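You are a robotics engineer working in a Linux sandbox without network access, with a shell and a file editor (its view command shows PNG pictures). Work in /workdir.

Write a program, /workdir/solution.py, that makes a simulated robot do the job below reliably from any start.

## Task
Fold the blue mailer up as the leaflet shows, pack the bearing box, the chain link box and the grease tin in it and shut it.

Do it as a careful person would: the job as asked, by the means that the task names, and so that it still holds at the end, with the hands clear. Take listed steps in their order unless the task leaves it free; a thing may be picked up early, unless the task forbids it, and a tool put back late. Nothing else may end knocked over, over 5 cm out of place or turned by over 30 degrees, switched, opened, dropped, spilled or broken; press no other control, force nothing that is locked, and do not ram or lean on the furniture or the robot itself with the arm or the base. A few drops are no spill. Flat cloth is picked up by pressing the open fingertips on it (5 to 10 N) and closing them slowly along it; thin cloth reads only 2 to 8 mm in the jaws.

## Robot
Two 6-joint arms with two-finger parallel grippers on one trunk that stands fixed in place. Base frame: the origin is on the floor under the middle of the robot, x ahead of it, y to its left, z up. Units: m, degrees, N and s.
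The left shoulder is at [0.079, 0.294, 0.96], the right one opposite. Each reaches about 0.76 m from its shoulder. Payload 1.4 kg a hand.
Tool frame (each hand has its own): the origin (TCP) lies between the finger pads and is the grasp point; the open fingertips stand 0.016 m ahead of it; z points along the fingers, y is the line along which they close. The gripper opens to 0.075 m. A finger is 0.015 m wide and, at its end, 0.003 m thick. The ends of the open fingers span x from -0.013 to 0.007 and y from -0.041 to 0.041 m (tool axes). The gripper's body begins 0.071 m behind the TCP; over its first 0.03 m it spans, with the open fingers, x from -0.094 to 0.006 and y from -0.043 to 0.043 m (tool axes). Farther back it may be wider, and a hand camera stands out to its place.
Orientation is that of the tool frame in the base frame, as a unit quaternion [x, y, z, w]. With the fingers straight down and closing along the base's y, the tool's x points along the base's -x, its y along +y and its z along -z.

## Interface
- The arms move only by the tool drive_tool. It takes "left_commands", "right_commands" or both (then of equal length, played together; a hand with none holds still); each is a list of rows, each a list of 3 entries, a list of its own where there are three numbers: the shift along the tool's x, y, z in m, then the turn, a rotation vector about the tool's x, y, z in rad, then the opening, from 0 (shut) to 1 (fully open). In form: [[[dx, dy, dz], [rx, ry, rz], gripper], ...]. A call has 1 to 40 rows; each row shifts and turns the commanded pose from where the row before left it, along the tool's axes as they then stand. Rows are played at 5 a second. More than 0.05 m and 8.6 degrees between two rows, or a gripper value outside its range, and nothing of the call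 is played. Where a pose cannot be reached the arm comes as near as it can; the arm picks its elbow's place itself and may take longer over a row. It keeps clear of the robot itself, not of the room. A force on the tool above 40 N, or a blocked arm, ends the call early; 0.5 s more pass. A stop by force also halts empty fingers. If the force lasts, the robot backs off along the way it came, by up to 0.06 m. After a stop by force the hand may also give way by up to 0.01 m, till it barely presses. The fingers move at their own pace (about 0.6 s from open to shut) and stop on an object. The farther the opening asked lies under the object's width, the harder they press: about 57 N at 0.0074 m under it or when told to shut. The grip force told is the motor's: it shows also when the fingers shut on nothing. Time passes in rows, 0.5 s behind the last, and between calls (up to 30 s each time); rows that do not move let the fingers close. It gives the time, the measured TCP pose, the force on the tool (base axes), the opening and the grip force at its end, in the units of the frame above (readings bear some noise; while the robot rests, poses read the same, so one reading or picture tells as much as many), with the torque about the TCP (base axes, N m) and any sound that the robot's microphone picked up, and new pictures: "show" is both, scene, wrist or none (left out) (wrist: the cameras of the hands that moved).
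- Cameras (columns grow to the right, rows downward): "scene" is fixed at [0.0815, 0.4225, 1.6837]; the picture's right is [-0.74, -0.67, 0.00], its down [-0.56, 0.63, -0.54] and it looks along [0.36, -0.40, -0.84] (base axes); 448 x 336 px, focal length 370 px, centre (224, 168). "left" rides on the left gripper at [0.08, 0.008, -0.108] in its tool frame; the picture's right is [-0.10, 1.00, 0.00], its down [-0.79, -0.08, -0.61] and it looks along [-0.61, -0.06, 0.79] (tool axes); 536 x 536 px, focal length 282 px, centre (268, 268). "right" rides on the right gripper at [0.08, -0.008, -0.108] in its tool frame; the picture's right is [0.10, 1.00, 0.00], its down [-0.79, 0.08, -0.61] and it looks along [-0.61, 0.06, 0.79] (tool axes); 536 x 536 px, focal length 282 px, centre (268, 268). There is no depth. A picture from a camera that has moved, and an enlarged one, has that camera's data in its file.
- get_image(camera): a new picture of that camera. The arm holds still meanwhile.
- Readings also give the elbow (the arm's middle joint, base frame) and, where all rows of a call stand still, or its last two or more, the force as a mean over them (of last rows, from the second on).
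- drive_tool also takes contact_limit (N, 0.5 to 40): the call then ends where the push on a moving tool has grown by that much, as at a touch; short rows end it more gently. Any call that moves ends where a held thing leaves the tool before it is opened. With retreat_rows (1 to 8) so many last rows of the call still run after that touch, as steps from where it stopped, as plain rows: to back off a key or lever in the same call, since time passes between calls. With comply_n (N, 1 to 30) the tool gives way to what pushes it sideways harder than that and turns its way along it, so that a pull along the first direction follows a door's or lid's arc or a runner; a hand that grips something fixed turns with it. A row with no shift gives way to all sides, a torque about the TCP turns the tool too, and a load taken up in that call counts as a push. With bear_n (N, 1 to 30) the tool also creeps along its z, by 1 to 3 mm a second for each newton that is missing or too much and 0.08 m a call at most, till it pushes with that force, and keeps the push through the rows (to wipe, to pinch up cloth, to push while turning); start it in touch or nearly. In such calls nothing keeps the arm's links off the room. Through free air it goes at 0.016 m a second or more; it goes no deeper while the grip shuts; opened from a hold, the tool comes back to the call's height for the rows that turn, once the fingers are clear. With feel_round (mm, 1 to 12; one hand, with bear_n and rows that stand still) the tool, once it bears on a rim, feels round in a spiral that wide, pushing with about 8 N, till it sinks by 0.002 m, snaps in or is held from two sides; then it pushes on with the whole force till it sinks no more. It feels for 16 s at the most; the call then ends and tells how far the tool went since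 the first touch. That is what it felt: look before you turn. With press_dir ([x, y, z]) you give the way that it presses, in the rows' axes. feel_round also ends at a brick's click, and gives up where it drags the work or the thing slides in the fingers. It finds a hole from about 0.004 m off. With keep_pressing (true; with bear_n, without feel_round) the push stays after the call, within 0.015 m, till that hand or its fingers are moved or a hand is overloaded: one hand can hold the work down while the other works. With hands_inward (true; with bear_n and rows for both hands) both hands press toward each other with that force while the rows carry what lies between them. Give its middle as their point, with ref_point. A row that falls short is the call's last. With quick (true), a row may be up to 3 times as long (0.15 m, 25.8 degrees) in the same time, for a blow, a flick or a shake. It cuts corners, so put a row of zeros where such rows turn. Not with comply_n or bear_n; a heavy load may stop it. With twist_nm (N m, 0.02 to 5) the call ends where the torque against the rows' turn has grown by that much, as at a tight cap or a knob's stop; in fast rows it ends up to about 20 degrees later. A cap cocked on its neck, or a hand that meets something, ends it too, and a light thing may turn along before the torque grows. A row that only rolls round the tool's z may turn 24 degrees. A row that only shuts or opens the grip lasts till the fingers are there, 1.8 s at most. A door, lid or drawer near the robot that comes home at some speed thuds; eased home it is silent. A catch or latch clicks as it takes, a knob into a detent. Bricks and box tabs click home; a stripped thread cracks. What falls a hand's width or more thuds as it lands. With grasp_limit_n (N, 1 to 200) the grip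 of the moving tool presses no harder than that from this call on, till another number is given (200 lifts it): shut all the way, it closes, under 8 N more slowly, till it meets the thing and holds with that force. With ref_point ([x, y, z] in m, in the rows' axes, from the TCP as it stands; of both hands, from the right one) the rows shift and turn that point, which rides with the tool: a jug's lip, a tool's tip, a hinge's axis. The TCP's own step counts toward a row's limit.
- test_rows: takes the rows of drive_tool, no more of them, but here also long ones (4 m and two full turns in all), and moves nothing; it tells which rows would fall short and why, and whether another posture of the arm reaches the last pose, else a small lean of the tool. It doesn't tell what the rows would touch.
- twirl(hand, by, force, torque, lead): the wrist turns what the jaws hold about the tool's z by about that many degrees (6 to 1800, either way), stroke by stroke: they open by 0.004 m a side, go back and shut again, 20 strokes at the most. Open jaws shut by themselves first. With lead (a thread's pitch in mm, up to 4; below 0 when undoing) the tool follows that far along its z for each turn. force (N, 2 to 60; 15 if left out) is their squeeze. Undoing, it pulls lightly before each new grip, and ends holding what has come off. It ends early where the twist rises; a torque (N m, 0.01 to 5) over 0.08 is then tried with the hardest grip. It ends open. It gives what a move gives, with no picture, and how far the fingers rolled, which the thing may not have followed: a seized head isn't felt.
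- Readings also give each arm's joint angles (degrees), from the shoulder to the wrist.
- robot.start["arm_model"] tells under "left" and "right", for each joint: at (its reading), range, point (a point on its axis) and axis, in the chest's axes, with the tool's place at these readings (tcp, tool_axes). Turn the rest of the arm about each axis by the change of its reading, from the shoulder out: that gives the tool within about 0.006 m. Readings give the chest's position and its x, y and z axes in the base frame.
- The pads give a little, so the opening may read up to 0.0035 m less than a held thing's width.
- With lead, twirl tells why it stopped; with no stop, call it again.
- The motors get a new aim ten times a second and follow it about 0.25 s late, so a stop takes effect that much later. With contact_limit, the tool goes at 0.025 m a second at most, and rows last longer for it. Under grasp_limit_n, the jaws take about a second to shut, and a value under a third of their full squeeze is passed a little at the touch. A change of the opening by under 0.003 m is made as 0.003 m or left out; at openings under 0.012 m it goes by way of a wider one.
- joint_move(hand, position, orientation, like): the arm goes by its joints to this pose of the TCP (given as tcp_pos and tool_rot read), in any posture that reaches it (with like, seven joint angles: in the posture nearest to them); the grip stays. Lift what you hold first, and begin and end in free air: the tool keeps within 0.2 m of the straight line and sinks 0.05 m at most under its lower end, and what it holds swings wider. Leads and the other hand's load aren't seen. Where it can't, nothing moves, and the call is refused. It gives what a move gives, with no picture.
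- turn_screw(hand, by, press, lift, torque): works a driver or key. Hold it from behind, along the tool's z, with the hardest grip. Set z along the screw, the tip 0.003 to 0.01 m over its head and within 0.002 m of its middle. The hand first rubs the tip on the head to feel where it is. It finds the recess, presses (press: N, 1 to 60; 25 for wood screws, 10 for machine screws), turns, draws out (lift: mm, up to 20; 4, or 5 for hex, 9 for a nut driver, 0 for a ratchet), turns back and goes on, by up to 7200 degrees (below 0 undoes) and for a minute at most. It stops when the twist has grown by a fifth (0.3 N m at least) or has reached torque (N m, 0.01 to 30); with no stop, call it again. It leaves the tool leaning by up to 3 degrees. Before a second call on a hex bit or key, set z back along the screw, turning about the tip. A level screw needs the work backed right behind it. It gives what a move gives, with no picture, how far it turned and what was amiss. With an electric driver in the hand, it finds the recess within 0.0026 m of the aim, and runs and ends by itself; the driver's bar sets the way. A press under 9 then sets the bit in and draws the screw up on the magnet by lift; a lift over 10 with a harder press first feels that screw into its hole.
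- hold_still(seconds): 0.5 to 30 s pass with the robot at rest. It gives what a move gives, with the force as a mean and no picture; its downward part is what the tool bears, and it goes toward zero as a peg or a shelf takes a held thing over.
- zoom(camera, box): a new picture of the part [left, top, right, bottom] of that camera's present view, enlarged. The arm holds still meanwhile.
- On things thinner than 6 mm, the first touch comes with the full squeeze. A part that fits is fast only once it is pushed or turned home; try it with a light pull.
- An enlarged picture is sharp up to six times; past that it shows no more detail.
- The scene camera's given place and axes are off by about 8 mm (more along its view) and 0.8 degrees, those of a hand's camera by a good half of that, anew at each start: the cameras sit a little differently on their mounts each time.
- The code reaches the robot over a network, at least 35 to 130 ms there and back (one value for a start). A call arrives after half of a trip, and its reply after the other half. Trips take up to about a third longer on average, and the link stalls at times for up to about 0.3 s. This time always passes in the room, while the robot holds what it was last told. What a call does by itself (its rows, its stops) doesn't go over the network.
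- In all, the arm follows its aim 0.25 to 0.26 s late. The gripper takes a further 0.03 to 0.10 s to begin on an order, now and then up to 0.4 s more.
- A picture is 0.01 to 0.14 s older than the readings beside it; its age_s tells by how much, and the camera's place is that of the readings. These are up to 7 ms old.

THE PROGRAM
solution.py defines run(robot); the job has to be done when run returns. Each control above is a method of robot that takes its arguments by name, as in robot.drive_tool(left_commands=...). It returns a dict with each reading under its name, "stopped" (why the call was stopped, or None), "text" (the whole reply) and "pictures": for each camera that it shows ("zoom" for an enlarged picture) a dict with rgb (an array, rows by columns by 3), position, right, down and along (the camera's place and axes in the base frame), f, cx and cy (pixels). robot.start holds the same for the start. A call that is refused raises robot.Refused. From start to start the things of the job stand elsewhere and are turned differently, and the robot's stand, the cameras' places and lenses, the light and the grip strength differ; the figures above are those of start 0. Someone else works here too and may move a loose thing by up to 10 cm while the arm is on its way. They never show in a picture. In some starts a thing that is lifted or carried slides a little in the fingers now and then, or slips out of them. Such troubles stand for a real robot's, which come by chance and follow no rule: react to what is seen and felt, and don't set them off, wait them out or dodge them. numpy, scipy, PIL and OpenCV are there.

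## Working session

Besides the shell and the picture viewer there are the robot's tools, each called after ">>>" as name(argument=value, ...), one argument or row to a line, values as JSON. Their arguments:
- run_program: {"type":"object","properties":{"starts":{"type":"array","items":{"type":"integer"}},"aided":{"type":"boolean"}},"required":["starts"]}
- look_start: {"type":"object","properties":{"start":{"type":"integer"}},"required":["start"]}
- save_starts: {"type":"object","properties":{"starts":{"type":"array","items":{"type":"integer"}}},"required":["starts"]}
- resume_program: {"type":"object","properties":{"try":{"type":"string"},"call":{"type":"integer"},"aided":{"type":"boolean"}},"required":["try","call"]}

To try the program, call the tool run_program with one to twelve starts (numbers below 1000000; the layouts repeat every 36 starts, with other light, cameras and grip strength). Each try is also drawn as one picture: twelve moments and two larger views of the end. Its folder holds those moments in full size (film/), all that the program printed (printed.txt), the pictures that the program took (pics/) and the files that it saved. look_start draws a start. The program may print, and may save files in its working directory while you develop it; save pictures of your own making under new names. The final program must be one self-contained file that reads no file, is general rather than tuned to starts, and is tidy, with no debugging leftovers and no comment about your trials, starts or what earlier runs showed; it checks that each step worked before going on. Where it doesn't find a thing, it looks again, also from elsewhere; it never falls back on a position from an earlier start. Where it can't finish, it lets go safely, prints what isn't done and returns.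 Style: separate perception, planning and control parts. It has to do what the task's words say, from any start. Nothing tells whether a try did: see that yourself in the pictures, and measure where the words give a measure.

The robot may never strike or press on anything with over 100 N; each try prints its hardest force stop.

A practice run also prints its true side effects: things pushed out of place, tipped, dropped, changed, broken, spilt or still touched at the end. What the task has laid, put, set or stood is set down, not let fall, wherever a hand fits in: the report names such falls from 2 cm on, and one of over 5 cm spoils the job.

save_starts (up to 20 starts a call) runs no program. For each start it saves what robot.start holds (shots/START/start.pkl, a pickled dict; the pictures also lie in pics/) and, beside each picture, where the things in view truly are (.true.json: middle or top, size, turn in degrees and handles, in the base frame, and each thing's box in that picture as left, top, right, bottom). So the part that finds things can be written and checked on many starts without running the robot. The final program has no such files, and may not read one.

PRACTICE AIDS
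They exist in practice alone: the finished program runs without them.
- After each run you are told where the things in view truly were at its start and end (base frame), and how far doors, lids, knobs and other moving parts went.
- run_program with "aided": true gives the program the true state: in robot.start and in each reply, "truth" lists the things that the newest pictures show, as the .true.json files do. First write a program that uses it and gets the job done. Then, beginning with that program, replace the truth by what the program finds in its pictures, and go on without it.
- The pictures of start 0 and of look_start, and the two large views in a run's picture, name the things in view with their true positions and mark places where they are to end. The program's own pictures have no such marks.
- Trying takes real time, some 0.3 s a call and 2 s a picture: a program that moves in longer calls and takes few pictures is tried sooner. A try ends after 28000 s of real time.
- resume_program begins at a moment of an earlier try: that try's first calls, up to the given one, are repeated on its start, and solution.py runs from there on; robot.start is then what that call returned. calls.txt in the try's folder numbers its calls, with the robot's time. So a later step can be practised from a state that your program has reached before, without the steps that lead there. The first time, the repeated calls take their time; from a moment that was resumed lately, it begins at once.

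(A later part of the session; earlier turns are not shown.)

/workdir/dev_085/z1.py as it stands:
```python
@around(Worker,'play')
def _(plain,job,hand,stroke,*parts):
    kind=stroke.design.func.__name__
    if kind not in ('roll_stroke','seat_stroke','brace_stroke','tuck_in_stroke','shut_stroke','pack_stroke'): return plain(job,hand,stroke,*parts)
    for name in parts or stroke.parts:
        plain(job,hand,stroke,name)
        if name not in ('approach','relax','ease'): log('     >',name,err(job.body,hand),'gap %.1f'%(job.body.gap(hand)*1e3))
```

```bash
cd /workdir && cat dev/e_strokes.py
```

```text
# =============================================================================
# Planning: what the hands do
# =============================================================================

TIP = np.array([0, 0, 0.016])
SHOULDERS = {"left": np.array([0.06, 0.3, 0.96]), "right": np.array([0.06, -0.3, 0.96])}
PARKED = np.radians([-35, 0, 95, 80, 90, 0])
BENCH_FRONT = 0.352


def bench_place(x, y, yaw):
    return Pose([x, y, BENCH + CARD], turn(EZ, yaw))


# Where the mailer has to stand for the arms to reach each of its parts.
WALL_PLACES = {"back": bench_place(0.375, 0.25, 14), "front": bench_place(0.435, 0.248, -5)}
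EAR_PLACES = dict.fromkeys([("back", 1), ("front", 1), ("front", -1)], bench_place(0.368, 0.248, 4)) | {
    ("back", -1): bench_place(0.41, 0.243, -26)}
SIDE_PLACE = bench_place(0.374, 0.236, -3)


def places_around(place):
    changes = [(0, 0, 0), (1, 0, 0), (-1, 0, 0), (0, 1, 0), (0, -1, 0), (0, 0, 1), (0, 0, -1), *product((1, -1), repeat=3)]
    places = [Pose(place.p + [0.015 * x, 0.015 * y, 0], turn(EZ, 7 * yaw) @ place.R) for x, y, yaw in changes]
    return [pose for pose in places if pose.p[0] > BENCH_FRONT + 0.005]


def at(R, point, tool_point=TIP):
    """The tool pose that has this point of the tool at that place."""
    return Pose(np.asarray(point) - R @ tool_point, R)


def leaning(hand, point, lean, swing=0.0, roll=0.0):
    """Fingers down, rolled, then leant away from the shoulder or, by swing, to a side of that."""
    return turn(EZ, heading(point - SHOULDERS[hand]) + swing) @ turn(EY, -lean) @ turn(EZ, roll) @ DOWN


def any_attitude(hand, point, chance):
    ahead, aside, roll = chance.uniform([-15, -35, -100], [55, 35, 100])
    swing = heading([ahead, aside])
    return leaning(hand, point, np.hypot(ahead, aside), swing, roll - swing)


def leading_corner(R, way=-EZ):
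    """The point of the shut fingertips that, going this way, meets a face first."""
    return TIP + np.clip(8 * way @ R, -1, 1) * [0.0055, 0.0028, 0]


def survey_postures(model, hand, blank, count, chance):
    """Postures that look at the flat blank and together tell most about the arm's errors."""
    postures = []
    for _ in range(3000):
        point = blank.p + chance.uniform([-0.15, -0.2, 0.07], [0.12, 0.15, 0.18])
        R = any_attitude(hand, point, chance)
        camera, sight = Pose(point, R) @ model.mount.p, R @ unit([-0.33, 0, 0.9])
        if sight[2] > -0.65 or camera[2] < 0.86 or camera[0] < 0.24 or point[0] < 0.28 or point[1] < -0.03:
            continue
        if np.linalg.norm(camera + sight * (blank.p[2] - camera[2]) / sight[2] - blank @ [0.03, 0, 0]) > 0.11:
            continue
        q, miss = model.solve(Pose(point, R), model.chain.home, margin=np.radians(8))
        if miss < 1e-4 and min(ROOM.clearance(arm_spheres(model, q, FULL_GAP)).min(), body_clearance(model.chain, q, FULL_GAP)) > 0.025:
            postures.append(q)
            if len(postures) == 50:
                break
    weights = np.diag([2000] * 3 + [300] * 3)
    lessons = [weights @ model.camera_jacobian(q, np.zeros(6)) * ArmModel.SPREAD for q in postures]
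    known, chosen = np.eye(30), []
    for _ in range(min(count, len(postures))):
        k = int(np.argmax([np.linalg.slogdet(known + lesson.T @ lesson)[1] for lesson in lessons]))
        known += lessons[k].T @ lessons[k]
        lessons.pop(k)
        chosen.append(postures.pop(k))
    return sorted(chosen, key=lambda q: q[5])


def viewing_posture(model, view, hand, mailer, names, space, chance):
    """A posture from which this hand's camera tells most about the mailer's place and these creases."""
    target = np.mean([mailer.panels[name] @ PANELS[name].outline.mean(0) for name in [*names, "floor"]], 0)
    options = []
    for _ in range(300):
        R = any_attitude(hand, target, chance)
        camera = target - R @ unit([-0.6, 0, 0.8]) * chance.uniform(0.2, 0.33)
        q = find_posture(model, at(R, camera, model.mount.p))
        if q is None or joint_margin(model, q) < 5:
            continue
        spheres = arm_spheres(model, q, 0.0)
        if space.clearance(spheres) < 0.02:
            continue
        there = view.taken_from(model.camera(q), np.vstack([spheres, space.other]))
        edges = EdgeSet(there, there.pose, mailer)
        rates = pixel_rates(mailer, names, edges.owners, edges.points, edges.slope) * np.r_[0.1, 0.1, [1] * (len(names) + 1)]
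        options.append((np.trace(np.linalg.inv(rates.T @ rates + 10 * np.eye(len(names) + 3))), len(options), q))
        if len(options) == 14:
            break
    return min(options)[2] if options else None


def bracing(push, lift):
    return np.r_[-0.8 * push[:2], lift]


def drag_steps(pose, spot, force, start, goal):
    path = np.array([start.toward(goal, k) @ spot for k in np.linspace(0, 1, 7)])
    return [Step(pose.shifted(b - path[0]), force=force * (0.6 * (b - a) / (np.linalg.norm(b - a) + 2e-4) - EZ))
            for a, b in zip(path, path[1:])]


def floor_spots(side):
    return [(x, y * side) for y in (25, 40, 55) for x in (0, -8)]


def drag_spots(side, mailer):
    """Flat parts of the mailer, in mm, on which the hand of this side may press to slide it."""
    if any(mailer.angles[name] > 10 for name in curled(side, 0, 0)):
        return floor_spots(side)[::-1]
    if mailer.angles["back"] < 20:
        return [(x, y * side) for x, y in ((20, 125), (0, 125), (40, 125), (0, 70))]
    return [(x, y * side) for x, y in ((0, 185), (20, 185), (38, 185), (30, 150))]


def press_stroke(hand, spot, attitude, mailer, force, gap=0.0, push=None, goal=None):
    """The fingertips press on a flat part of the mailer, to bear a push or to drag it to a goal."""
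    point = mailer.pose @ spot
    R = leaning(hand, point, *attitude)
    down = at(R, point, leading_corner(R))
    parts = {"approach": [Step(down.shifted(0.05 * EZ), gap=gap), Step(down.shifted(0.008 * EZ))],
             "press": [Step(down, speed=0.02), Step(down, force=-force / 2 * EZ), Step(down, force=-force * EZ)]}
    if push is not None:
        parts["brace"] = [Step(down, force=bracing(push, -force))]
    if goal is not None:
        parts["drag"] = drag_steps(down, spot, force, mailer.pose, goal)
    parts["approach"][0].fits = goal is None and point[0] > BENCH_FRONT or goal is not None and (goal @ spot)[0] > BENCH_FRONT
    return Stroke(**parts)


def press_designs(hand, spots, gap=0.0, **more):
    """With a gap, both fingertips have to touch, so the hand is not rolled."""
    attitudes = [(lean, swing, 0) for lean in (0, 15, 28, 40, 50) for swing in (0, -25, 25, -50, 50, -80, 80)]
    if not gap:
        attitudes += [(lean, swing, roll) for lean, swing, _ in attitudes if lean for roll in (-45, 45, -90, 90)]
    attitudes.sort(key=lambda a: a[0] + abs(a[1]) / 4 + abs(a[1] + a[2]) / 6)
    return [partial(press_stroke, hand, np.r_[spot, 0] * MM, attitude, gap=gap, **more)
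            for spot in spots for attitude in attitudes]


def press_holds(hand, spots):
    """Ways to hold the mailer down by one of these spots: open fingers resist turning better than shut ones."""
    return lambda push: [press_designs(hand, spots, gap, force=14, push=push) for gap in (0.06, 0.0)]


class Swing:
    """Polar coordinates about a crease, at some distance along it."""

    def __init__(self, mailer, name, along=0.0):
        hinge, self.axis = mailer.crease(name)
        self.up = mailer.panels[PANELS[name].parent].R[:, 2]
        self.out = np.cross(self.up, self.axis)
        self.centre = hinge + along * self.axis

    def radial(self, angle):
        return np.cos(np.radians(angle)) * self.out + np.sin(np.radians(angle)) * self.up

    def point(self, angle, radius, ahead=0.0):
        return self.centre + radius * self.radial(angle) + ahead * self.radial(angle + 90)


def pusher(way, lean, tilt, flip):
    """Orientation of shut fingers that push along a level way with their flat side, and
    their foremost corner. They point ahead by tilt, and sideways, off the robot, by lean."""
    side = np.cross(EZ, way)
    side *= np.sign(side @ [1, 0.3, 0])
    z = unit(side * np.sin(np.radians(lean)) - EZ * np.cos(np.radians(lean)) + way * np.tan(np.radians(tilt)))
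    x = np.cross(way, z)
    R = tool_axes(z, x * np.sign(x @ side) * flip)
    return R, np.array([leading_corner(R)[0], 0.003 * np.sign(R[:, 1] @ way), TIP[2]])


def rest_angle(overbend):
    return 0.57 * (overbend - 10)


def spring_moment(name, angle, rest):
    """What it takes, in N m, to hold a flap at this angle that would rest at that one."""
    length = np.ptp(PANELS[name].outline @ PANELS[name].axis)
    return length * np.clip((angle - rest) / (10 + 0.75 * max(rest, 0)), 0, 1)


def lift_stroke(root, last, along, length, bow, top, pushes, lean, flip, mailer):
    """Takes a flap up off the bench by friction, the fingers pushing on its edge as they rise; once
    it is steep they get behind it, and go on till its slope is top.

    root, last: its first and last crease; bow: by how much it bends beyond the first; pushes: the push at some slopes."""
    hinge = Swing(mailer, root, along)

    def step(slope, beyond, under, force=0.0, down=0.0, **more):
        R, corner = pusher(-hinge.out, lean, np.interp(slope, (20, 55), (-4, 10 + bow / 2)), flip)
        bowed = min(0.55 * slope, bow)
        bends = {last: bowed / 2, root: slope - bowed}
        point = Swing(mailer.bent(bends), last, along).point(bends[last], length + beyond)
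        radial = unit(point - hinge.centre)
        return Step(at(R, point - under * (radial if slope > 90 else EZ), corner),
                    force=-force * radial - down * EZ, bends=bends, **more)

    def pushing(slope):
        under = np.interp(slope, (50, 80), (0.0015, 0.011))
        return step(slope, -0.004, under, np.interp(slope, *zip(*pushes)), speed=0.008 + min(slope, 90) / 1800)

    rest = rest_angle(top - bow)
    back = [step(slope, -0.004, 0.008) for slope in np.linspace(top, rest + bow / 2, 5)[1:]] + [step(rest + bow / 2 - 10, 0.014, 0)]
    return Stroke(
        handled=tuple(carried_by(root)),
        approach=[step(0, 0.005, -0.04, gap=0.0), step(0, 0.005, -0.006)],
        touch=[step(0, 0.005, 0.002, speed=0.015)] + [step(0, 0.005, 0.0025, down=4)] * 3
        + [step(0, -0.004, 0.0025, 9, down=3, speed=0.01)] * 2 + [step(0, -0.004, 0.0025, 7.5, down=1.5)] * 2,
        work=[step(0, -0.004, 0.0015, 7, speed=0.002)]
        + [pushing(slope) for slope in (*range(3, 43, 3), *range(48, top + 1, 7))],
        leave=back + [Step(back[-1].pose.shifted(0.025 * EZ), bends={last: 0, root: rest})])


def ear_lifts(wall):
    ear, along = sided("ear_" + wall, 1), -0.005 if wall == "back" else 0.005
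    return [partial(lift_stroke, ear, ear, along, 0.0525, 0, 111, ((40, 6), (75, 0)), 0, flip) for flip in (-1, 1)]


def curled(side, outer, roll):
    """The bends of a side wall whose inner half is rolled over by this angle."""
    return {sided("outer", side): outer, sided("inner", side): roll / 2}


def side_lifts(side, push):
    """The push soon fades: a hard one would buckle the side at the wall's top instead of its foot."""
    pushes = (9, 6), (27, push), (50, push), (70, 0)
    return [[partial(lift_stroke, *curled(side, 0, 0), 0.0, 0.0608, 20, 104, pushes, lean, flip) for flip in (-1, 1)]
            for lean in (0, 10, 18, 26)]


def ears_of(side):
    return sided("ear_front", side), sided("ear_back", side)


def side_panels(side):
    return tuple(sided(name, side) for name in ("outer", "top", "inner")) + ears_of(side)


def raise_side_stroke(side, tilt, lean, flip, mailer):
    """Shut fingers get under the edge of a side that stands off the bench, and raise it as one flap."""
    outer, inner = curled(side, 0, 0)
    wall, now, rolled = Swing(mailer, outer), mailer.angles[outer], 2 * mailer.angles[inner]
    R, corner = pusher(-wall.out, lean, tilt, flip)

    def edge(bends):
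        return Swing(mailer.bent(bends), inner).point(bends[inner], 0.0608, -CARD / 2)

    def step(angle, roll, behind=0.0, force=0.0, down=0.0, **more):
        bends, slope = curled(side, angle, roll), angle + roll
        depth = np.interp(slope, (55, 90), (min(0.011, height - 0.001), 0.02))
        point = edge(bends) - depth * wall.radial(max(slope, 100 - tilt)) + behind * wall.out
        return Step(at(R, point, corner), force=-force * wall.out - down * EZ, bends=bends, **more)

    height, roll = edge(curled(side, now, rolled))[2] - BENCH, max(rolled, 16)
    down, start, clear = 2 * (height < 0.012), step(now, rolled, 0.013), step(42, rolled, 0.014)
    return Stroke(
        handled=side_panels(side),
        approach=[Step(start.pose.shifted(0.04 * EZ), gap=0.0), Step(start.pose.shifted(0.006 * EZ))],
        touch=[step(now, rolled, 0.013, down=down, speed=0.015)] * 3 + [step(now, rolled, 0, 2.5, speed=0.015)] * 2,
        work=[step(angle, min(roll, rolled + angle - now), force=np.interp(angle, (0, 20, 45), (2.5, 1.5, 1)), speed=0.015 + angle / 2000)
              for angle in np.linspace(now, 84, 16)],
        leave=[step(84 - 42 * k, roll + k * (rolled - roll)) for k in np.linspace(0.2, 1, 5)]
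        + [clear, Step(clear.pose.shifted(0.04 * EZ))])


def side_raises(side):
    return [[partial(raise_side_stroke, side, 28, lean, flip) for flip in (-1, 1)] for lean in (0, 10, 18, 26)]


def roll_stroke(side, along, lean, flip, mailer):
    """Astride the half raised side, one finger backs the outer wall while the other rolls the
    inner one over the ears and down; then the two pinch its tabs home."""
    outer, inner = sided("outer", side), sided("inner", side)
    wall = Swing(mailer, outer, side * along)

    def astride(angle, roll, radius, tilt, gap, behind=0.0, **more):
        """The outer fingertip is behind the outer wall, at this radius."""
        R, corner = pusher(-wall.out, lean, tilt, flip)
        corner[1] = -np.sign(corner[1]) * gap / 2
        return Step(at(R, wall.point(angle, radius, -CARD / 2 - behind), corner), gap=gap,
                    bends=curled(side, angle, roll), **more)

    def sweeping(angle, roll, behind=0.0, force=0.0):
        """The inner fingertip is on the back of the inner wall; the hand opens as the wall turns over."""
        tilt, gap, reach = (np.interp(angle + roll, (60, 120, 150, 180), values)
                            for values in ((30, 30, 36, 44), (20, 30, 46, 46), (38, 28, 28, 28)))
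        R, corner = pusher(-wall.out, lean, tilt, flip)
        corner[1] = np.sign(corner[1]) * (gap / 2 + 2) * MM
        bends = curled(side, angle, roll)
        point = Swing(mailer.bent(bends), inner, side * along).point(roll / 2, reach * MM, -CARD / 2 - behind)
        return Step(at(R, point, corner), gap=gap * MM, force=force * wall.radial(angle + roll + 90), bends=bends)

    def upright(*rows):
        return [astride(90, max(roll, r), radius * MM, tilt, gap * MM, force=-2 * EZ, speed=0.02)
                for r, radius, tilt, gap in rows]

    now, rolled = mailer.angles[outer], 2 * mailer.angles[inner]
    if rolled > 72:
        roll, tilt = rolled + 10, np.clip(90 - now, 20, 48)
        approach = [astride(now, rolled, radius, tilt, 0.04, 0.006) for radius in (0.09, 0.052)]
        sweep = [astride(now + k * (90 - now), roll, 0.052, tilt + k * (20 - tilt), 0.04, force=-1.5 * wall.out)
                 for k in np.linspace(0, 1, 7)] + upright((0, 44, 12, 40))
    else:
        roll, start, bowed = 90, sweeping(now, rolled, 0.02), max(rolled, 20)
        approach = [Step(start.pose.shifted(0.015 * wall.out + 0.03 * EZ), gap=start.gap, bends=start.bends), start]
        sweep = [sweeping(angle, bowed, force=1.2) for angle in np.linspace(now, 90, 6)]
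        sweep += [sweeping(90, r, force=np.interp(r, (20, 42, 90), (1.5, 3.5, 2.5))) for r in np.linspace(bowed, roll, 8)[1:]]
        sweep += upright((0, 50, 35, 44), (0, 48, 25, 41))
    pinched, ironed = (astride(90, 180, radius, 0, 0.01) for radius in (0.025, 0.01))
    stroke = Stroke(
        handled=side_panels(side), approach=approach, sweep=sweep,
        lower=upright((115, 45, 10, 37), (135, 36, 3, 36), (150, 25, 0, 36)),
        pinch=[pinched] + [Step(pinched.pose, gap=0.0)] * 12,
        ease=[Step(pinched.pose)] * 6,
        iron=[Step(pinched.pose, force=-force * EZ) for force in (4, 8, 12, 15)]
        + [Step(ironed.pose, force=-18 * EZ, speed=0.008)] * 2,
        relax=[Step(ironed.pose, force=-force * EZ) for force in (12, 6, 2)],
        leave=[Step(ironed.pose, gap=gap * MM) for gap in (13, 13, 13, 18, 24, 30, 30)]
        + [Step(ironed.pose.shifted(0.075 * EZ), bends=ironed.bends)])
    stroke.grips = {"pinch": 50, "ease": 14, "iron": 14, "relax": 14}
    return stroke


def side_rolls(side):
    return [partial(roll_stroke, side, along, lean, flip)
            for along in (-0.01, -0.018) for lean in (26, 32, 20, 38) for flip in (-1, 1)]


def clamp_stroke(wall, side, both, lean, flip, mailer, push=None):
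    """The jaws take a wall's folded ear lightly and draw it down, which stands the wall upright; then they clamp it.

    both: they take it by its tip, together with the facing ear, and go on down till they press on the floor."""
    ear, inward = sided("ear_" + wall, side), -side * mailer.pose.R[:, 1]
    along, out = (12, 47.5) if both else (21, 36)
    spot = np.array([(56.4 + along) * (1 if wall == "back" else -1), side * (89.9 + out), 0]) * MM
    path = [(mailer.pose.inverse() @ mailer.bent({wall: angle, ear: 90}).panels[ear] @ spot)[::2] / MM
            for angle in np.linspace(mailer.angles[wall], 93, 4)]
    upright = dict.fromkeys(("front", "back", *ears_of(side)) if both else (wall, ear), 90)
    last = (path[-1][0], 7.5 * np.sin(np.radians(lean))) if both else path[-1]

    def step(ahead, height, gap=0, out=-3, tilt=0, down=0, **more):
        """Lengths in mm; out: how far the outer fingertip is off the plane of the folded ears."""
        R, corner = pusher(inward, lean, tilt, flip)
        point = mailer.pose @ (np.array([ahead, side * (89.9 + out), height]) * MM)
        return Step(at(R, point, TIP - np.sign(corner[1]) * gap / 2 * MM * EY), gap=gap * MM, force=-down * EZ, **more)

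    (ahead, height), end = path[0], step(*last, down=14, bends=upright)
    stroke = Stroke(
        handled=(*ears_of(side), sided("outer", side)),
        approach=[step(ahead, 78, 32, 24, 10, bends={"front": 90} if side > 0 else {}), step(ahead, height, 32, 8 + 0.25 * height, 10)],
        grasp=[step(ahead, height, 12, 5)] + [step(ahead, height, out=0)] * 12,
        work=[step(*point, down=down, speed=0.01) for point, down in zip(path, (2, 4, 5, 6))] + [step(*last, down=8, speed=0.01)] * 2,
        press=[step(*last, down=8)] * 4 + [end],
        brace=[Step(end.pose, force=bracing(np.zeros(3) if push is None else push, -14))],
        leave=[step(last[0], 78)])
    stroke.grips, stroke.clasps = {"grasp": 8, "work": 8, "press": 50}, True
    return stroke


def ear_clamps(wall, side, both=False, push=None):
    leans = ((38, 42), (34,), (30, 26)) if both else ((27, 31, 23, 35),)
    return [[partial(clamp_stroke, wall, side, both, lean, flip, push=push) for lean in group for flip in (-1, 1)] for group in leans]


def carry_stroke(wall, slant, flip, path, mailer):
    """Pinches the wall's left ear and turns the wall by it, there and back to where it will rest.

    path: the ear's angle for some angles of the wall, from the lowest to the highest."""
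    ear, outward = sided("ear_" + wall, 1), 1 if wall == "back" else -1
    now, ear_now, top = mailer.angles[wall], mailer.angles[ear], path[-1][0]
    spot = np.array([outward * (HALF_DEPTH + 0.034 + slant * 0.00022), 0.128, -CARD / 2])
    grip = Pose(spot, tool_axes(turn(EZ, -outward * slant) @ -EY, flip * outward * EX))

    def held(angle, ear_angle=None, **more):
        bends = {wall: angle, ear: np.interp(angle, *zip(*path)) if ear_angle is None else ear_angle}
        return Step(mailer.bent(bends).panels[ear] @ grip, bends=bends, **more)

    def bearing(angle):
        return held(angle, force=-np.interp(angle, (100, 160), (2, 5)) * EZ)

    def off(step, distance):
        return step.pose.shifted(distance * mailer.bent(step.bends).panels[ear].R[:, 1])

    lowest = np.clip(path[0][0], now, now + 10)
    rest = np.clip(rest_angle(top), lowest, 88)
    first, start, last = held(lowest), held(now, ear_now), held(rest)
    start.pose.R = first.pose.R
    gap = 0.018 + 0.0007 * (abs(first.bends[ear] - ear_now) + lowest - now)
    angles = np.linspace(lowest, top, 2 + int(top - lowest) // 8)[1:]
    ears = [ear for _, ear in path]
    ear_rest = np.clip(max(ear_now, rest_angle(max(ears))), None, min(ears) + 30)
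    return Stroke(
        handled=(ear,),
        approach=[Step(off(start, 0.052), gap=gap), Step(off(start, 0.038))],
        grasp=[Step(start.pose), Step(first.pose, gap=0.006, bends=first.bends), Step(first.pose, gap=0.0)],
        work=[bearing(a) for a in angles],
        back=[bearing(a) for a in angles[-2::-1] if a > rest + 3] + [last],
        release=[Step(last.pose, gap=0.024)] * 3,
        leave=[Step(off(last, 0.015) @ Pose(-0.03 * EZ), bends={wall: rest, ear: ear_rest})])


def carry_plans(wall):
    """Groups of ways to turn a wall by its ear, those that take it farthest first, with how far."""
    def group(slants, flip, paths):
        return paths[0][-1][0], [partial(carry_stroke, wall, slant, flip, path) for path in paths for slant in slants]

    if wall == "front":
        return [group((41, 37, 45), 1, [((0, ear), (60, 28), (85, 0), (105, -18), (120, -25)) for ear in (35, 48)])]
    over = ((75, 25), (90, 8), (110, -12), (130, -25), (165, -33))
    return [group((39, 42, 36, 46), 1, [((low, ear), *over) for low in (46, 52) for ear in (32, 38, 26)]),
            group((36, 32, 28), -1, [((30, ear), (60, 65), (top, 60)) for top in (95, 88) for ear in (60, 70, 80)]),
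            group((0, -5, -10), -1, [((0, ear), (20, 80), (top, 80)) for top in (62, 55) for ear in (50, 60, 70)])]


def tip_over_stroke(name, along, length, top, tilt, flip, mailer):
    """Gets behind the edge of a flap that stands off the bench, and pushes it over."""
    swing, now = Swing(mailer, name, along), mailer.angles[name]
    R, corner = pusher(-swing.out, 0, tilt, flip)
    rest = rest_angle(top)

    def step(angle, beyond=0.0, force=0.0, bend=None):
        under_edge = swing.point(min(angle, 90), length) + beyond * swing.out - 0.013 * EZ
        point = under_edge if angle < 90 else swing.point(angle, length - 0.013, -CARD / 2)
        return Step(at(R, point, corner), force=force * swing.radial(angle + 90), bends={name: bend or angle})

    first, clear = step(now, 0.014), step(min(rest, 90) - 18, 0.006, bend=rest)
    return Stroke(
        approach=[Step(first.pose.shifted(0.04 * EZ), gap=0.0), first],
        work=[step(a, force=a / 60) for a in np.linspace(now, top, 2 + int(top - now) // 9)],
        leave=[step(a, bend=max(a, rest)) for a in np.linspace(top, min(rest, 90) - 10, 8)[1:]]
        + [clear, Step(clear.pose.shifted(0.035 * EZ))])


def tip_over_plans(wall):
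    return [[partial(tip_over_stroke, wall, along, 0.0626, 168, tilt, flip) for tilt in (8, 16) for flip in (1, -1)]
            for along in (-0.03, 0.02)]


def push_stroke(name, along, radius, top, lever, early, first, last, mailer):
    """Pushes a flap round with the fingertips, and lets it spring back.

    lever: no part of the fingers may touch it nearer to its crease than this;
    early: how much sooner than their tips the fingers may meet it farther out;
    first and last: the tool's orientations at the two ends of the push, in the mailer's frame."""
    swing, now = Swing(mailer, name, along), mailer.angles[name]
    rest = max(now, rest_angle(top))
    extent = (PANELS[name].outline - PANELS[name].hinge) @ PANELS[name].axis - along

    def step(angle, behind=0.0, force=0.0):
        R = mailer.pose.R @ Pose(R=first).toward(Pose(R=last), np.clip((angle - now) / (top - now), 0, 1)).R
        way = swing.radial(angle + 90)
        step = Step(at(R, swing.point(angle, radius, -CARD / 2 - behind), leading_corner(R, way)),
                    force=force * way, bends={name: angle if force or behind > 0.01 else max(angle, rest)})
        centres, radii = step.pose @ HAND_SPHERES[:, :3] - swing.centre, HAND_SPHERES[:, 3]
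        out, height = centres @ swing.radial(angle), centres @ swing.axis
        facing = (out > 0) & (out < radius + 0.012) & (height > extent.min() - radii / 2) & (height < extent.max() + radii / 2)
        ahead = 0.004 if behind else np.interp(angle, (now, now + 60), (early, 0.004))
        allowed = np.where(out < lever, 0.0, ahead) - behind / 2
        step.fits = not np.any(facing & (centres @ way + radii + CARD / 2 > allowed))
        return step

    start, clear = step(now, 0.009 + early), step(rest - 5, 0.008)
    return Stroke(
        handled=(name,),
        approach=[Step(start.pose @ Pose(-0.055 * EZ), gap=0.0), start],
        work=[step(a, force=0.3 + 0.85 * spring_moment(name, a, now) / radius) for a in np.linspace(now, top, 2 + int(top - now) // 12)],
        leave=[step(a) for a in np.linspace(top, rest, 6)[1:]] + [clear, Step(clear.pose @ Pose(-0.06 * EZ))])


ATTITUDES = [turn(EZ, bearing) @ turn(EY, -lean) @ turn(EZ, roll) @ DOWN
             for lean, bearings in ((0, 1), (15, 6), (30, 12), (42, 16), (54, 18))
             for bearing in np.arange(bearings) * 360 / bearings for roll in range(0, 360, 30)]


def steered_designs(design, model, mailer, space_at):
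    """Fills in the two orientations of a design: pairs, near to each other, that suit its two ends."""
    firsts, lasts = [], []
    for R in ATTITUDES:
        stroke = design(R, R, mailer)
        work = stroke.parts["work"]
        for suited, steps in ((firsts, [work[0], *stroke.parts["approach"]]), (lasts, work[-1:])):
            end = Stroke(stroke.handled, end=steps)
            end.rate(model, space_at, 3.0)
            if end.merit > 3.0:
                suited.append((min(end.merit, 16), R, end.postures[0]))
    pairs = sorted(product(firsts, lasts), key=lambda pair: (
        6 * np.abs(pair[0][2] - pair[1][2]).sum() - min(pair[0][0], pair[1][0])))
    return [partial(design, first[1], last[1]) for first, last in pairs[:80]]


def seat_stroke(side, along, lean, tilt, flip, mailer):
    """The shut fingertips press on the top of the rolled side wall, which sends its tabs home."""
    wall = Swing(mailer, sided("outer", side), side * along)
    R, corner = pusher(-wall.out, lean, tilt, flip)
    top = at(R, wall.point(90, 0.0645, 0.004), corner * [1, -tilt / 20, 1])
    return Stroke(
        handled=side_panels(side),
        approach=[Step(top.shifted(0.025 * EZ), gap=0.0), Step(top.shifted(0.008 * EZ))],
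        work=[Step(top, speed=0.02)] + [Step(top, force=-force * EZ) for force in (4, 8, 12, 16, 20, 20, 20)],
        leave=[Step(top, force=-10 * EZ), Step(top), Step(top.shifted(0.025 * EZ))])


def slide_steps(pose, start, goal):
    """The steps of a hand that holds the mailer and slides it from start to goal."""
    return [Step(start.toward(goal, k) @ start.inverse() @ pose, force=-2 * EZ) for k in np.linspace(0, 1, 6)[1:]]


def clasp_stroke(name, along, lean, flip, mailer, force, push=None, goal=None):
    """The jaws take the front wall or a finished side wall, to bear a push or to slide the mailer to a goal."""
    wall = Swing(mailer, name, along)
    R, corner = pusher(-wall.out, lean, 0, flip)
    pose = at(R, wall.point(90, 0.036, 0.0033 * (name != "front")), corner * [1, 0, 1])
    parts = {"approach": [Step(pose.shifted(0.045 * EZ), gap=0.032), Step(pose)],
             "press": [Step(pose, gap=0.0)] * 9 + [Step(pose, force=-force * k * EZ) for k in (0.5, 1)]}
    if push is not None:
        parts["brace"] = [Step(pose, force=bracing(push, -force))]
    if goal is not None:
        parts["slide"] = slide_steps(pose, mailer.pose, goal)
    stroke = Stroke(("front",) if name == "front" else side_panels(int(np.sign(PANELS[name].hinge[1]))), **parts)
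    stroke.grips, stroke.clasps = {"press": 12}, True
    return stroke


def side_clasps(side, push=None, **more):
    return [[partial(clasp_stroke, sided("outer", side), side * along, lean, flip, push=push, **more)
             for along in (-0.01, -0.022) for lean in (26, 34, 18, 42) for flip in (-1, 1)]]


def front_clasps(side, push=None, **more):
    return [[partial(clasp_stroke, "front", side * along, -side * lean, flip, push=push, **more)
             for along in (0.035, 0.05) for lean in (15, 25, 5, 35) for flip in (-1, 1)]]


def seat_designs(side):
    return [partial(seat_stroke, side, along, lean, tilt, flip)
            for tilt in (0, 10, 20) for along in (-0.005, -0.018) for lean in (18, 26, 34) for flip in (-1, 1)]
```

```bash
cd /workdir && cat dev/f_ctl.py && cat dev/x_dev.py && cat dev/z1.py && cat dev/st.sh
```

```text
# =============================================================================
# Control
# =============================================================================

ROW_TIME = 0.2


class Arm:
    """One arm's state, and the rows that make its soft joints follow a path.

    hold: the stroke by which it holds the mailer; astray: the robot's command may differ from the one kept here."""

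    def __init__(self, start, hand):
        self.hand, self.model = hand, ArmModel(start, hand)
        self.chain = self.model.chain
        self.q = joint_reading(start, hand)
        self.aim, self.command = self.q.copy(), self.q.copy()
        self.way, self.force = np.zeros(6), np.zeros(3)
        self.gap = min(FULL_GAP, start[hand + "_finger_gap"])
        self.trim = np.zeros((2, 6))
        self.hold, self.astray = None, False

    def pose(self):
        return self.model.tool(self.q, self.way)

    def goal(self):
        return self.model.tool(self.aim, self.way)

    def sunk(self):
        """How far the hand is below its goal."""
        return self.goal().p[2] - self.pose().p[2]

    def camera(self):
        return self.model.camera(self.q + self.model.give(self.q, self.force), self.way)

    def spheres(self):
        """The room that the arm takes, both where it is and where it is told to be."""
        return np.vstack([arm_spheres(self.model, q, self.gap) for q in (self.aim, self.command)])

    def lag(self):
        """How far each joint trails its command, for the way it last went."""
        load = np.abs(self.chain.weight_torque(self.aim))
        friction = np.radians([0.33, 0.4, 0.7, 0.5, 0.6, 0.6] + load * [0, 0.09, 0.02, 0.7, 0.7, 0])
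        forward = (1 + self.way) / 2
        return self.way * friction + forward * self.trim[1] + (1 - forward) * self.trim[0]

    def learn_lag(self):
        """Takes most of what the resting arm is short of its aim into the lag."""
        self.trim += (0.5 + 0.25 * np.array([-self.way, self.way])) * np.clip(self.aim - self.q, -0.012, 0.012)

    def row_counts(self, steps, speed):
        counts, pose = [], self.goal()
        for step in steps:
            distance, angle = pose.gap(step.pose)
            pace, pose = (step.speed or speed) * ROW_TIME, step.pose
            counts.append(int(max(1, np.ceil(max(distance / pace, angle / min(7.0, pace * 400)) - 0.02))))
        return counts

    def track(self, steps, speed, counts=None):
        """Joint aims, gaps and forces, one for each row, along straight lines through the steps."""
        out, q, pose, gap, force = [], self.aim, self.goal(), self.gap, self.force
        for step, count in zip(steps, self.row_counts(steps, speed) if counts is None else counts):
            new_gap = gap if step.gap is None else step.gap
            for k in np.arange(1, count + 1) / count:
                q, miss = self.model.solve(pose.toward(step.pose, k), q, self.way, margin=np.radians(1.5))
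                if miss > 0.002:
                    raise JobFailed(f"the {self.hand} arm cannot reach {np.round(step.pose.p, 3)}")
                out.append((q, gap + k * (new_gap - gap), force + k * (step.force - force)))
            pose, gap, force = step.pose, new_gap, step.force
        return out

    def joint_track(self, postures, gap=None):
        out, q = [], self.aim
        for posture in postures:
            travel = self.chain.forward(q)[0].gap(self.chain.forward(posture)[0])[0]
            count = int(max(1, np.ceil(max(np.degrees(np.abs(posture - q)).max() / 7, travel / 0.035))))
            out += [(q + (posture - q) * k / count, self.gap if gap is None else gap, np.zeros(3))
                    for k in range(1, count + 1)]
            q = posture
        return out

    def advance(self, aim, gap, force):
        """The command that brings the joints to this aim against their friction."""
        change = aim - self.aim
        self.way = np.where(np.abs(change) > np.radians(0.04), np.sign(change),
                            np.clip(self.way + change / np.radians(0.04), -1, 1))
        self.aim, self.gap, self.force = aim, gap, force
        self.trim *= np.exp(-np.abs(change).max())
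        return self.clamp(aim + self.lag() + self.chain.lead(aim, force))

    def clamp(self, q):
        return np.clip(q, self.chain.limits[:, 0] + 0.004, self.chain.limits[:, 1] - 0.004)

    def rows_needed(self, start, command):
        distance, angle = self.chain.forward(start)[0].gap(self.chain.forward(command)[0])
        return int(max(1, np.ceil(max(distance / 0.046, angle / 8.2))))

    def rows(self, start, command, gap, count):
        first, last = self.chain.forward(start)[0], self.chain.forward(command)[0]
        poses = [first.toward(last, k / count) for k in range(count + 1)]
        changes = [before.inverse() @ pose for before, pose in zip(poses, poses[1:])]
        return [[change.p.tolist(), log_rot(change.R).tolist(), float(np.clip(gap / FULL_GAP, 0, 1))]
                for change in changes]

    def start_afresh(self, command):
        self.aim, self.command = self.q.copy(), command.copy()
        self.way, self.force, self.hold = np.zeros(6), np.zeros(3), None


class Body:
    """Both arms and the cameras, behind the robot's calls."""

    def __init__(self, robot):
        self.robot, self.reply = robot, robot.start
        self.arms = {hand: Arm(robot.start, hand) for hand in HANDS}
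        self.clicks = 0

    def _call(self, control, **arguments):
        try:
            self.reply = getattr(self.robot, control)(**arguments)
        except self.robot.Refused as refusal:
            raise JobFailed(str(refusal)) from refusal
        self.clicks += str(self.reply.get("heard")).count("click")
        for hand, arm in self.arms.items():
            if hand + "_joint angles" in self.reply:
                arm.q = joint_reading(self.reply, hand)
        return self.reply

    def _play(self, frames, **options):
        """Plays frames, each a joint command and a gap for every moving hand, in as few calls as may be."""
        while frames:
            rows, ends = {hand: [] for hand in frames[0]}, []
            for frame in frames:
                count = max(self.arms[hand].rows_needed(self.arms[hand].command, frame[hand][0]) for hand in frame)
                if ends and ends[-1] + count > 40:
                    break
                for hand, (command, gap) in frame.items():
                    rows[hand] += self.arms[hand].rows(self.arms[hand].command, command, gap, count)
                    self.arms[hand].command = command
                ends.append(len(rows[hand]))
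            reply = self._call("drive_tool", **{hand + "_commands": r for hand, r in rows.items()}, **options)
            for hand in rows if reply["stopped"] else ():
                self.arms[hand].command, self.arms[hand].astray = self.arms[hand].q.copy(), True
            if "left the tool" in (reply["stopped"] or ""):
                row = int(re.search(r"row (\d+)", reply["stopped"])[1])
                frames = frames[min(len(frames) - 1, np.searchsorted(ends, row)):]
            elif reply["stopped"] or "out of reach" in reply["text"]:
                raise JobFailed(reply["stopped"] or re.search(r".*out of reach.*", reply["text"])[0])
            else:
                frames = frames[len(ends):]

    def follow(self, tracks, rest=1, **options):
        """Plays the arms' tracks together; the shorter one holds still at its end."""
        count = max(len(track) for track in tracks.values()) + rest
        commands = {hand: [(self.arms[hand].advance(*point), point[1]) for point in track] for hand, track in tracks.items()}
        self._play([{hand: c[min(k, len(c) - 1)] for hand, c in commands.items()} for k in range(count)], **options)

    def move(self, hand, steps, speed=0.04, **options):
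        """One hand goes through its steps; if the other holds the work down, it leans against the push."""
        tracks, holder = {hand: self.arms[hand].track(steps, speed)}, self.arms[other(hand)]
        if holder.hold and (any(force[:2].any() for _, _, force in tracks[hand]) or holder.force[:2].any()):
            tracks[holder.hand] = [(holder.aim, holder.gap, bracing(force, holder.force[2]))
                                   for _, _, force in tracks[hand]]
        self.follow(tracks, **options)

    def move_both(self, steps, speed=0.04, **options):
        """Both hands go through their steps, keeping pace with each other."""
        counts = np.max([self.arms[hand].row_counts(steps[hand], speed) for hand in HANDS], 0)
        self.follow({hand: self.arms[hand].track(steps[hand], speed, counts) for hand in HANDS}, **options)

    def settle(self, hand, within=0.003):
        """Nudges the joints that have stuck well short of their aim or slid past it."""
        arm = self.arms[hand]
        for _ in range(2):
            arm.learn_lag()
            if arm.pose().gap(arm.goal())[0] < within:
                break
            error = arm.aim - arm.q
            arm.way = np.where(error * arm.way > 0, np.sign(error), 0.6 * np.sign(error) * (np.abs(error) > 0.003))
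            self.follow({hand: [(arm.aim, arm.gap, arm.force)]}, rest=2)

    def resync(self, hand):
        """Gives a free arm an absolute command, so that later rows start from a known pose."""
        arm, pose = self.arms[hand], pose_reading(self.reply, hand).shifted(0.004 * EZ)
        self._call("joint_move", hand=hand, position=pose.p.tolist(), orientation=self.reply[hand + "_tool_rot"],
                   like=self.reply[hand + "_joint angles"])
        arm.start_afresh(arm.chain.inverse(pose, arm.q)[0])
        arm.astray = False

    def withdraw(self, hand, way, release=True):
        """Shifts the fingers by this much from wherever they are told to be; first they release what they hold."""
        arm = self.arms[hand]
        if release:
            arm.gap = min(FULL_GAP, self.gap(hand) + 0.02 * (self.gap(hand) > 0.001))
        shift = pose_reading(self.reply, hand).R.T @ way / 12
        arm.hold, arm.astray = None, True
        self._call("drive_tool", **{hand + "_commands": [[(k * shift).tolist(), [0, 0, 0], arm.gap / FULL_GAP]
                                                         for k in [0] * 5 + [1] * 12 + [0] * 2]})

    def gap(self, hand):
        return self.reply[hand + "_finger_gap"]

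    def look(self, camera):
        picture = self.robot.get_image(camera=camera)["pictures"][camera]
        blockers = np.vstack([arm_spheres(arm.model, arm.q, arm.gap) for arm in self.arms.values()])
        if camera not in HANDS:
            return View(picture, blockers=blockers)
        return View(picture, self.arms[camera].camera(), blockers, 8 if self.arms[camera].force.any() else 1)




# ---- development only ----
import pickle, time, os, sys, types, traceback
np.set_printoptions(precision=4, suppress=True, linewidth=200)
def log(*a):
    open('log.txt','a').write(' '.join(str(x) for x in a)+'\n')
class Counted:
    def __init__(s,robot,n=0): s._r=robot; s.n=n; s.start=robot.start; s.Refused=robot.Refused; s.T={}; s.t=0; s._up(robot.start); s.A=true_angles(s); s.M=None; s.S={}
    def _up(s,r):
        s.t=r.get('time_s',s.t)
        if r.get('truth'): s.T=s.T|{t['name'].replace('blue mailer ',''):t for t in r['truth']}
    def __getattr__(s,k):
        if k.startswith('_'): raise AttributeError(k)
        f=getattr(s._r,k)
        def g(**kw):
            try: r=f(**kw)
            except s.Refused as e: log('   REFUSED',k,str(e)[:200]); raise
            finally: s.n+=1
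            s._up(r)
            A=true_angles(s); ch=[f"{short(n)}={v:.0f}" for n,v in sorted(A.items()) if abs(v-s.A.get(n,v))>2.5]
            s.A|={n:v for n,v in A.items() if abs(v-s.A.get(n,999))>2.5}
            m=s.T.get('blue mailer')
            if m and (s.M is None or np.abs((np.r_[m['centre'],m['yaw']/400,m['tilt']/400]-s.M)).max()>.0035):
                s.M=np.r_[m['centre'],m['yaw']/400,m['tilt']/400]; ch.append(f"M={m['centre']} {m['yaw']+90:.0f} t{m['tilt']:.0f}")
            for n,t in s.T.items():
                if 'centre' in t and 'now' not in t and n!='blue mailer' and np.abs(np.subtract(t['centre'],s.S.setdefault(n,t['centre']))).max()>.008:
                    s.S[n]=t['centre']; ch.append(f"{n}={t['centre']}")
            for h in HANDS:
                if np.linalg.norm(r.get(h+'_force',0))>30: ch.append(f"F{h[0]}={np.round(r[h+'_force']).astype(int)}")
            if ch: log(f'      #{s.n}',*ch)
            if r.get('heard'): log('   SOUND',s.n,r.get('heard'))
            if r.get('stopped'): log('   STOP',s.n,r['stopped'][:160])
            return r
        return g
TN={'front wall':'front','back wall':'back','lid':'lid','tuck flap':'tuck'}
for _s in ('left','right'):
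    for _a,_b in (('front ear','ear_front'),('back ear','ear_back'),('outer wall','outer'),('wall top','top'),('inner wall','inner'),('lid wing','wing')): TN[_s+' '+_a]=_b+'_'+_s
def short(n): return n.replace('_left','L').replace('_right','R').replace('ear_front','ef').replace('ear_back','eb')
def true_angles(robot): return {TN.get(k,k):t['now'] for k,t in robot.T.items() if 'now' in t}
def show_args(d):
    f=lambda a:('z%s'%np.round(a[:,2],1) if a.ndim==2 else str(np.round(a,3))) if isinstance(a,np.ndarray) else str(round(a,3) if isinstance(a,float) else '' if isinstance(a,(list,Pose,dict)) else getattr(a,'name',a))
    return d.func.__name__[:-7]+' '+' '.join(map(f,d.args)).replace('  ',' ').replace('. ',' ')
def err(body,h):
    a=body.arms[h]; return f"err {np.round((a.pose().p-a.goal().p)*1e3).astype(int)} F {np.round(body.reply[h+'_force']).astype(int)}"
def _reg():
    m=types.ModuleType('<run_path>'); m.__dict__.update(globals()); sys.modules['<run_path>']=m
def dump(name,views,M,T,guess=None,spread=None):
    pickle.dump(([(dict(rgb=v.rgb,f=v.f,cx=v.centre[0],cy=v.centre[1]),v.pose.p,v.pose.R,v.blockers,v.slack) for v in views],M.pose.p,M.pose.R,M.angles,T,guess and (guess.pose.p,guess.pose.R,guess.angles),spread),open(name+'.pkl','wb'))
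def save(name,job):
    _reg(); body=job.body; keep=body.robot,body.reply,job.left_to_do; n=body.robot.n
    body.robot=body.reply=None; job.left_to_do=len(job.left_to_do)
    try: pickle.dump((job,n),open(name+'.pkl','wb'))
    finally: body.robot,body.reply,job.left_to_do=keep
def load(path,robot):
    _reg(); job,n=pickle.load(open('/workdir/runs/'+path+'.pkl','rb')); job.body.robot=Counted(robot,n); job.body.reply=robot.start
    job.left_to_do=job.steps()[-job.left_to_do:]
    if job.mailer: job.mailer=job.mailer.bent({})
    job.__dict__.setdefault('resting',None)
    job.spares={[s for s in SPARES if s.name==k.name][0]:v for k,v in job.spares.items()}
    job.tray={[s for s in SPARES if s.name==k.name][0]:v for k,v in job.tray.items()}
    JOB[:]=[job]
    return job
JOB=[]
def around(owner,name):
    def deco(f):
        plain=owner[name] if isinstance(owner,dict) else getattr(owner,name)
        def g(*a,**k): return f(plain,*a,**k)
        g.__name__=g.__qualname__=name
        if isinstance(owner,dict): owner[name]=g
        else: setattr(owner,name,g)
    return deco
@around(Worker,'__init__')
def _(plain,job,robot): plain(job,Counted(robot)); JOB[:]=[job]
@around(globals(),'choose_stroke')
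def _(plain,model,mailer,designs,*a):
    t=time.process_time(); s=plain(model,mailer,designs,*a); h='L' if model.chain.points[0][1]>0 else 'R'
    if not QUIET or not s: log('plan',h,(show_args(s.design)+' m%.0f'%s.merit) if s else 'NONE '+(designs[0].func.__name__ if len(designs) else ''),'%.0fs'%(time.process_time()-t) if time.process_time()-t>4 else '')
    return s
@around(globals(),'track_mailer')
def _(plain,views,guess,spread,*a):
    seen=plain(views,guess,spread,*a); r=JOB[0].body.robot; M=seen.mailer; T=true_angles(r); un=seen.unsure(spread)
    off=[n for n in spread if abs(T.get(n,M.angles[n])-M.angles[n])>2.5]
    log(f"  see#{r.n}",np.round(M.pose.p[:2],3),'%.0f'%heading(M.pose.R[:,0]),'s%.2f/%d'%(seen.share(),len(seen.shown)),*[f"{short(n)}={M.angles[n]:.0f}"+(f"({T[n]:.0f})" if n in off else '') for n in spread if spread[n]>3 or n in off],[short(n) for n in un] or '')
    if un or off or not T: dump(f'see{r.n:03d}',views,M,r.T,guess,spread)
    return seen
@around(globals(),'search_mailer')
def _(plain,views,guess):
    m=plain(views,guess); log('  SEARCH',np.round(m.pose.p[:2],3),'%.0f'%heading(m.pose.R[:,0])); return m
@around(globals(),'find_spare')
def _(plain,view,s):
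    f=plain(view,s); job=JOB[0]; r=job.body.robot; t=r.T.get(s.name)
    log(f'  spare#{r.n}',s.name[:2]+(' -' if f is None else f" {np.round(f.p[:2],3)}"+(f" d{np.round((f.p[:2]-t['centre'][:2])*1e3)} {wrap(heading(f.R[:,0])-t['yaw'],180)*s.faces:.0f}" if t else '')))
    dump(f'spa{r.n:03d}',[view],job.mailer,r.T); return f
@around(Calibration,'is_sound')
def _(plain,c):
    log('  misfits',np.round(c.misfits,1).tolist(),'tips',list(c.tips),np.round(c.blank.p[:2],3),'%.0f'%heading(c.blank.R[:,0])); return plain(c)
@around(Job,'attempt')
def _(plain,job,step):
    k=len(job.steps())-len(job.left_to_do); save('s%02d'%k,job)
    log('STAGE s%02d'%k,job.left_to_do[0][0],'#%d'%job.body.robot.n,'t%.0f'%job.body.robot.t)
    if k>=STOP_AT[0]: raise SystemExit
    return plain(job,step)
STOP_AT=[99]
@around(JobFailed,'__init__')
def _(plain,e,*a):
    plain(e,*a); log('FAIL',str(a[0])[:200],[f.name for f in traceback.extract_stack()[-9:-2] if f.name not in ('g','_')])
for _n in ('drag','slide'):
    @around(Worker,_n)
    def _(plain,job,strokes,goal,_n=_n): log(_n,np.round(goal.p[:2],3),'%.0f'%heading(goal.R[:,0]),*[show_args(s.design)+' m%.0f'%s.merit for s in strokes.values()]); return plain(job,strokes,goal)
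@around(Worker,'plan_move')
def _(plain,*a):
    QUIET.append(1)
    try: return plain(*a)
    finally: QUIET.pop()
QUIET=[]
@around(Worker,'free_hands')
def _(plain,job): log('free_hands #%d'%job.body.robot.n); return plain(job)
def guarded(f):
    def run(robot):
        try: f(robot); log('END #%d'%JOB[0].body.robot.n,'t%.0f'%JOB[0].body.robot.t)
        except SystemExit: pass
        except Exception as e: log("EXC",repr(e)[:600],[(f.name,f.lineno) for f in traceback.extract_tb(e.__traceback__) if f.name not in ('g','_')][2:])
    return run
run=guarded(run)
def resume(path,stop=99,before=None):
    STOP_AT[0]=stop
    def go(robot):
        job=load(path,robot)
        if before: before(job)
        job.work()
        for hand in HANDS: job.park(hand)
    return guarded(go)
def auto(paths,stop=99,before=None):
    def go(robot):
        _reg(); q=np.r_[joint_reading(robot.start,'left'),joint_reading(robot.start,'right')]
        def miss(p):
            j,n=pickle.load(open('/workdir/runs/'+p+'.pkl','rb')); return np.abs(np.r_[j.arms['left'].q,j.arms['right'].q]-q).max()
        p=min(paths,key=miss); log('RESUME',p,round(miss(p),4))
        resume(p,stop(p) if callable(stop) else stop,before)(robot)
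    return go
def chunked(n):
    plain=Body.move
    def move(self,hand,steps,**k):
        if not any(s.bends for s in steps): return plain(self,hand,steps,**k)
        for i in range(0,len(steps),n):
            plain(self,hand,steps[i:i+n],**k); b=steps[i:i+n][-1].bends or {}
            log('     >',*[f"{short(a)}={v:.0f}" for a,v in b.items()],err(self,hand),'| T',*[f"{short(a)}={true_angles(self.robot).get(a,-99):.1f}" for a in b])
    Body.move=move
LOGGED=[]
@around(Worker,'play')
def _(plain,job,hand,stroke,*parts):
    kind=stroke.design.func.__name__
    if kind not in ('clamp_stroke','raise_side_stroke','lift_stroke','roll_stroke'): return plain(job,hand,stroke,*parts)
    for name in parts or stroke.parts:
        steps=stroke.parts[name]
        n={'work':3 if kind!='clamp_stroke' else 1,'sweep':3}.get(name,99)
        for i in range(0,len(steps),n):
            s=copy(stroke); s.parts={name:steps[i:i+n]}; plain(job,hand,s,name); T=true_angles(job.body.robot); sd=side_of(hand)
            keys=['front','back',*ears_of(sd)] if kind=='clamp_stroke' else [sided(k,sd) for k in ('outer','top','inner')]
            if name not in ('approach','relax','ease'): log('     >',kind[:5],name,[round(v) for v in (steps[i:i+n][-1].bends or {}).values()],err(job.body,hand),'gap %.1f'%(job.body.gap(hand)*1e3),'| T',*['%.0f'%T.get(k,-99) for k in keys])
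Job.TRIES=1; run=auto(['088_start10/s09'],stop=11)
# usage: st.sh run start fromstage [lines] [width]
cd /workdir; echo "== $2"; sed -n "/STAGE $3/,\$p" runs/$1_start$2/log.txt | sed "s/np.float64//g; s/; the commanded pose is now the measured one//; s/(the readings are from after the stop)//; s/, '_play'//; s/, 'follow'//; s/'//g" | grep -v '^   STOP\|^  *SOUND.*thud$' | head -${4:-60} | cut -c1-${5:-140}
```

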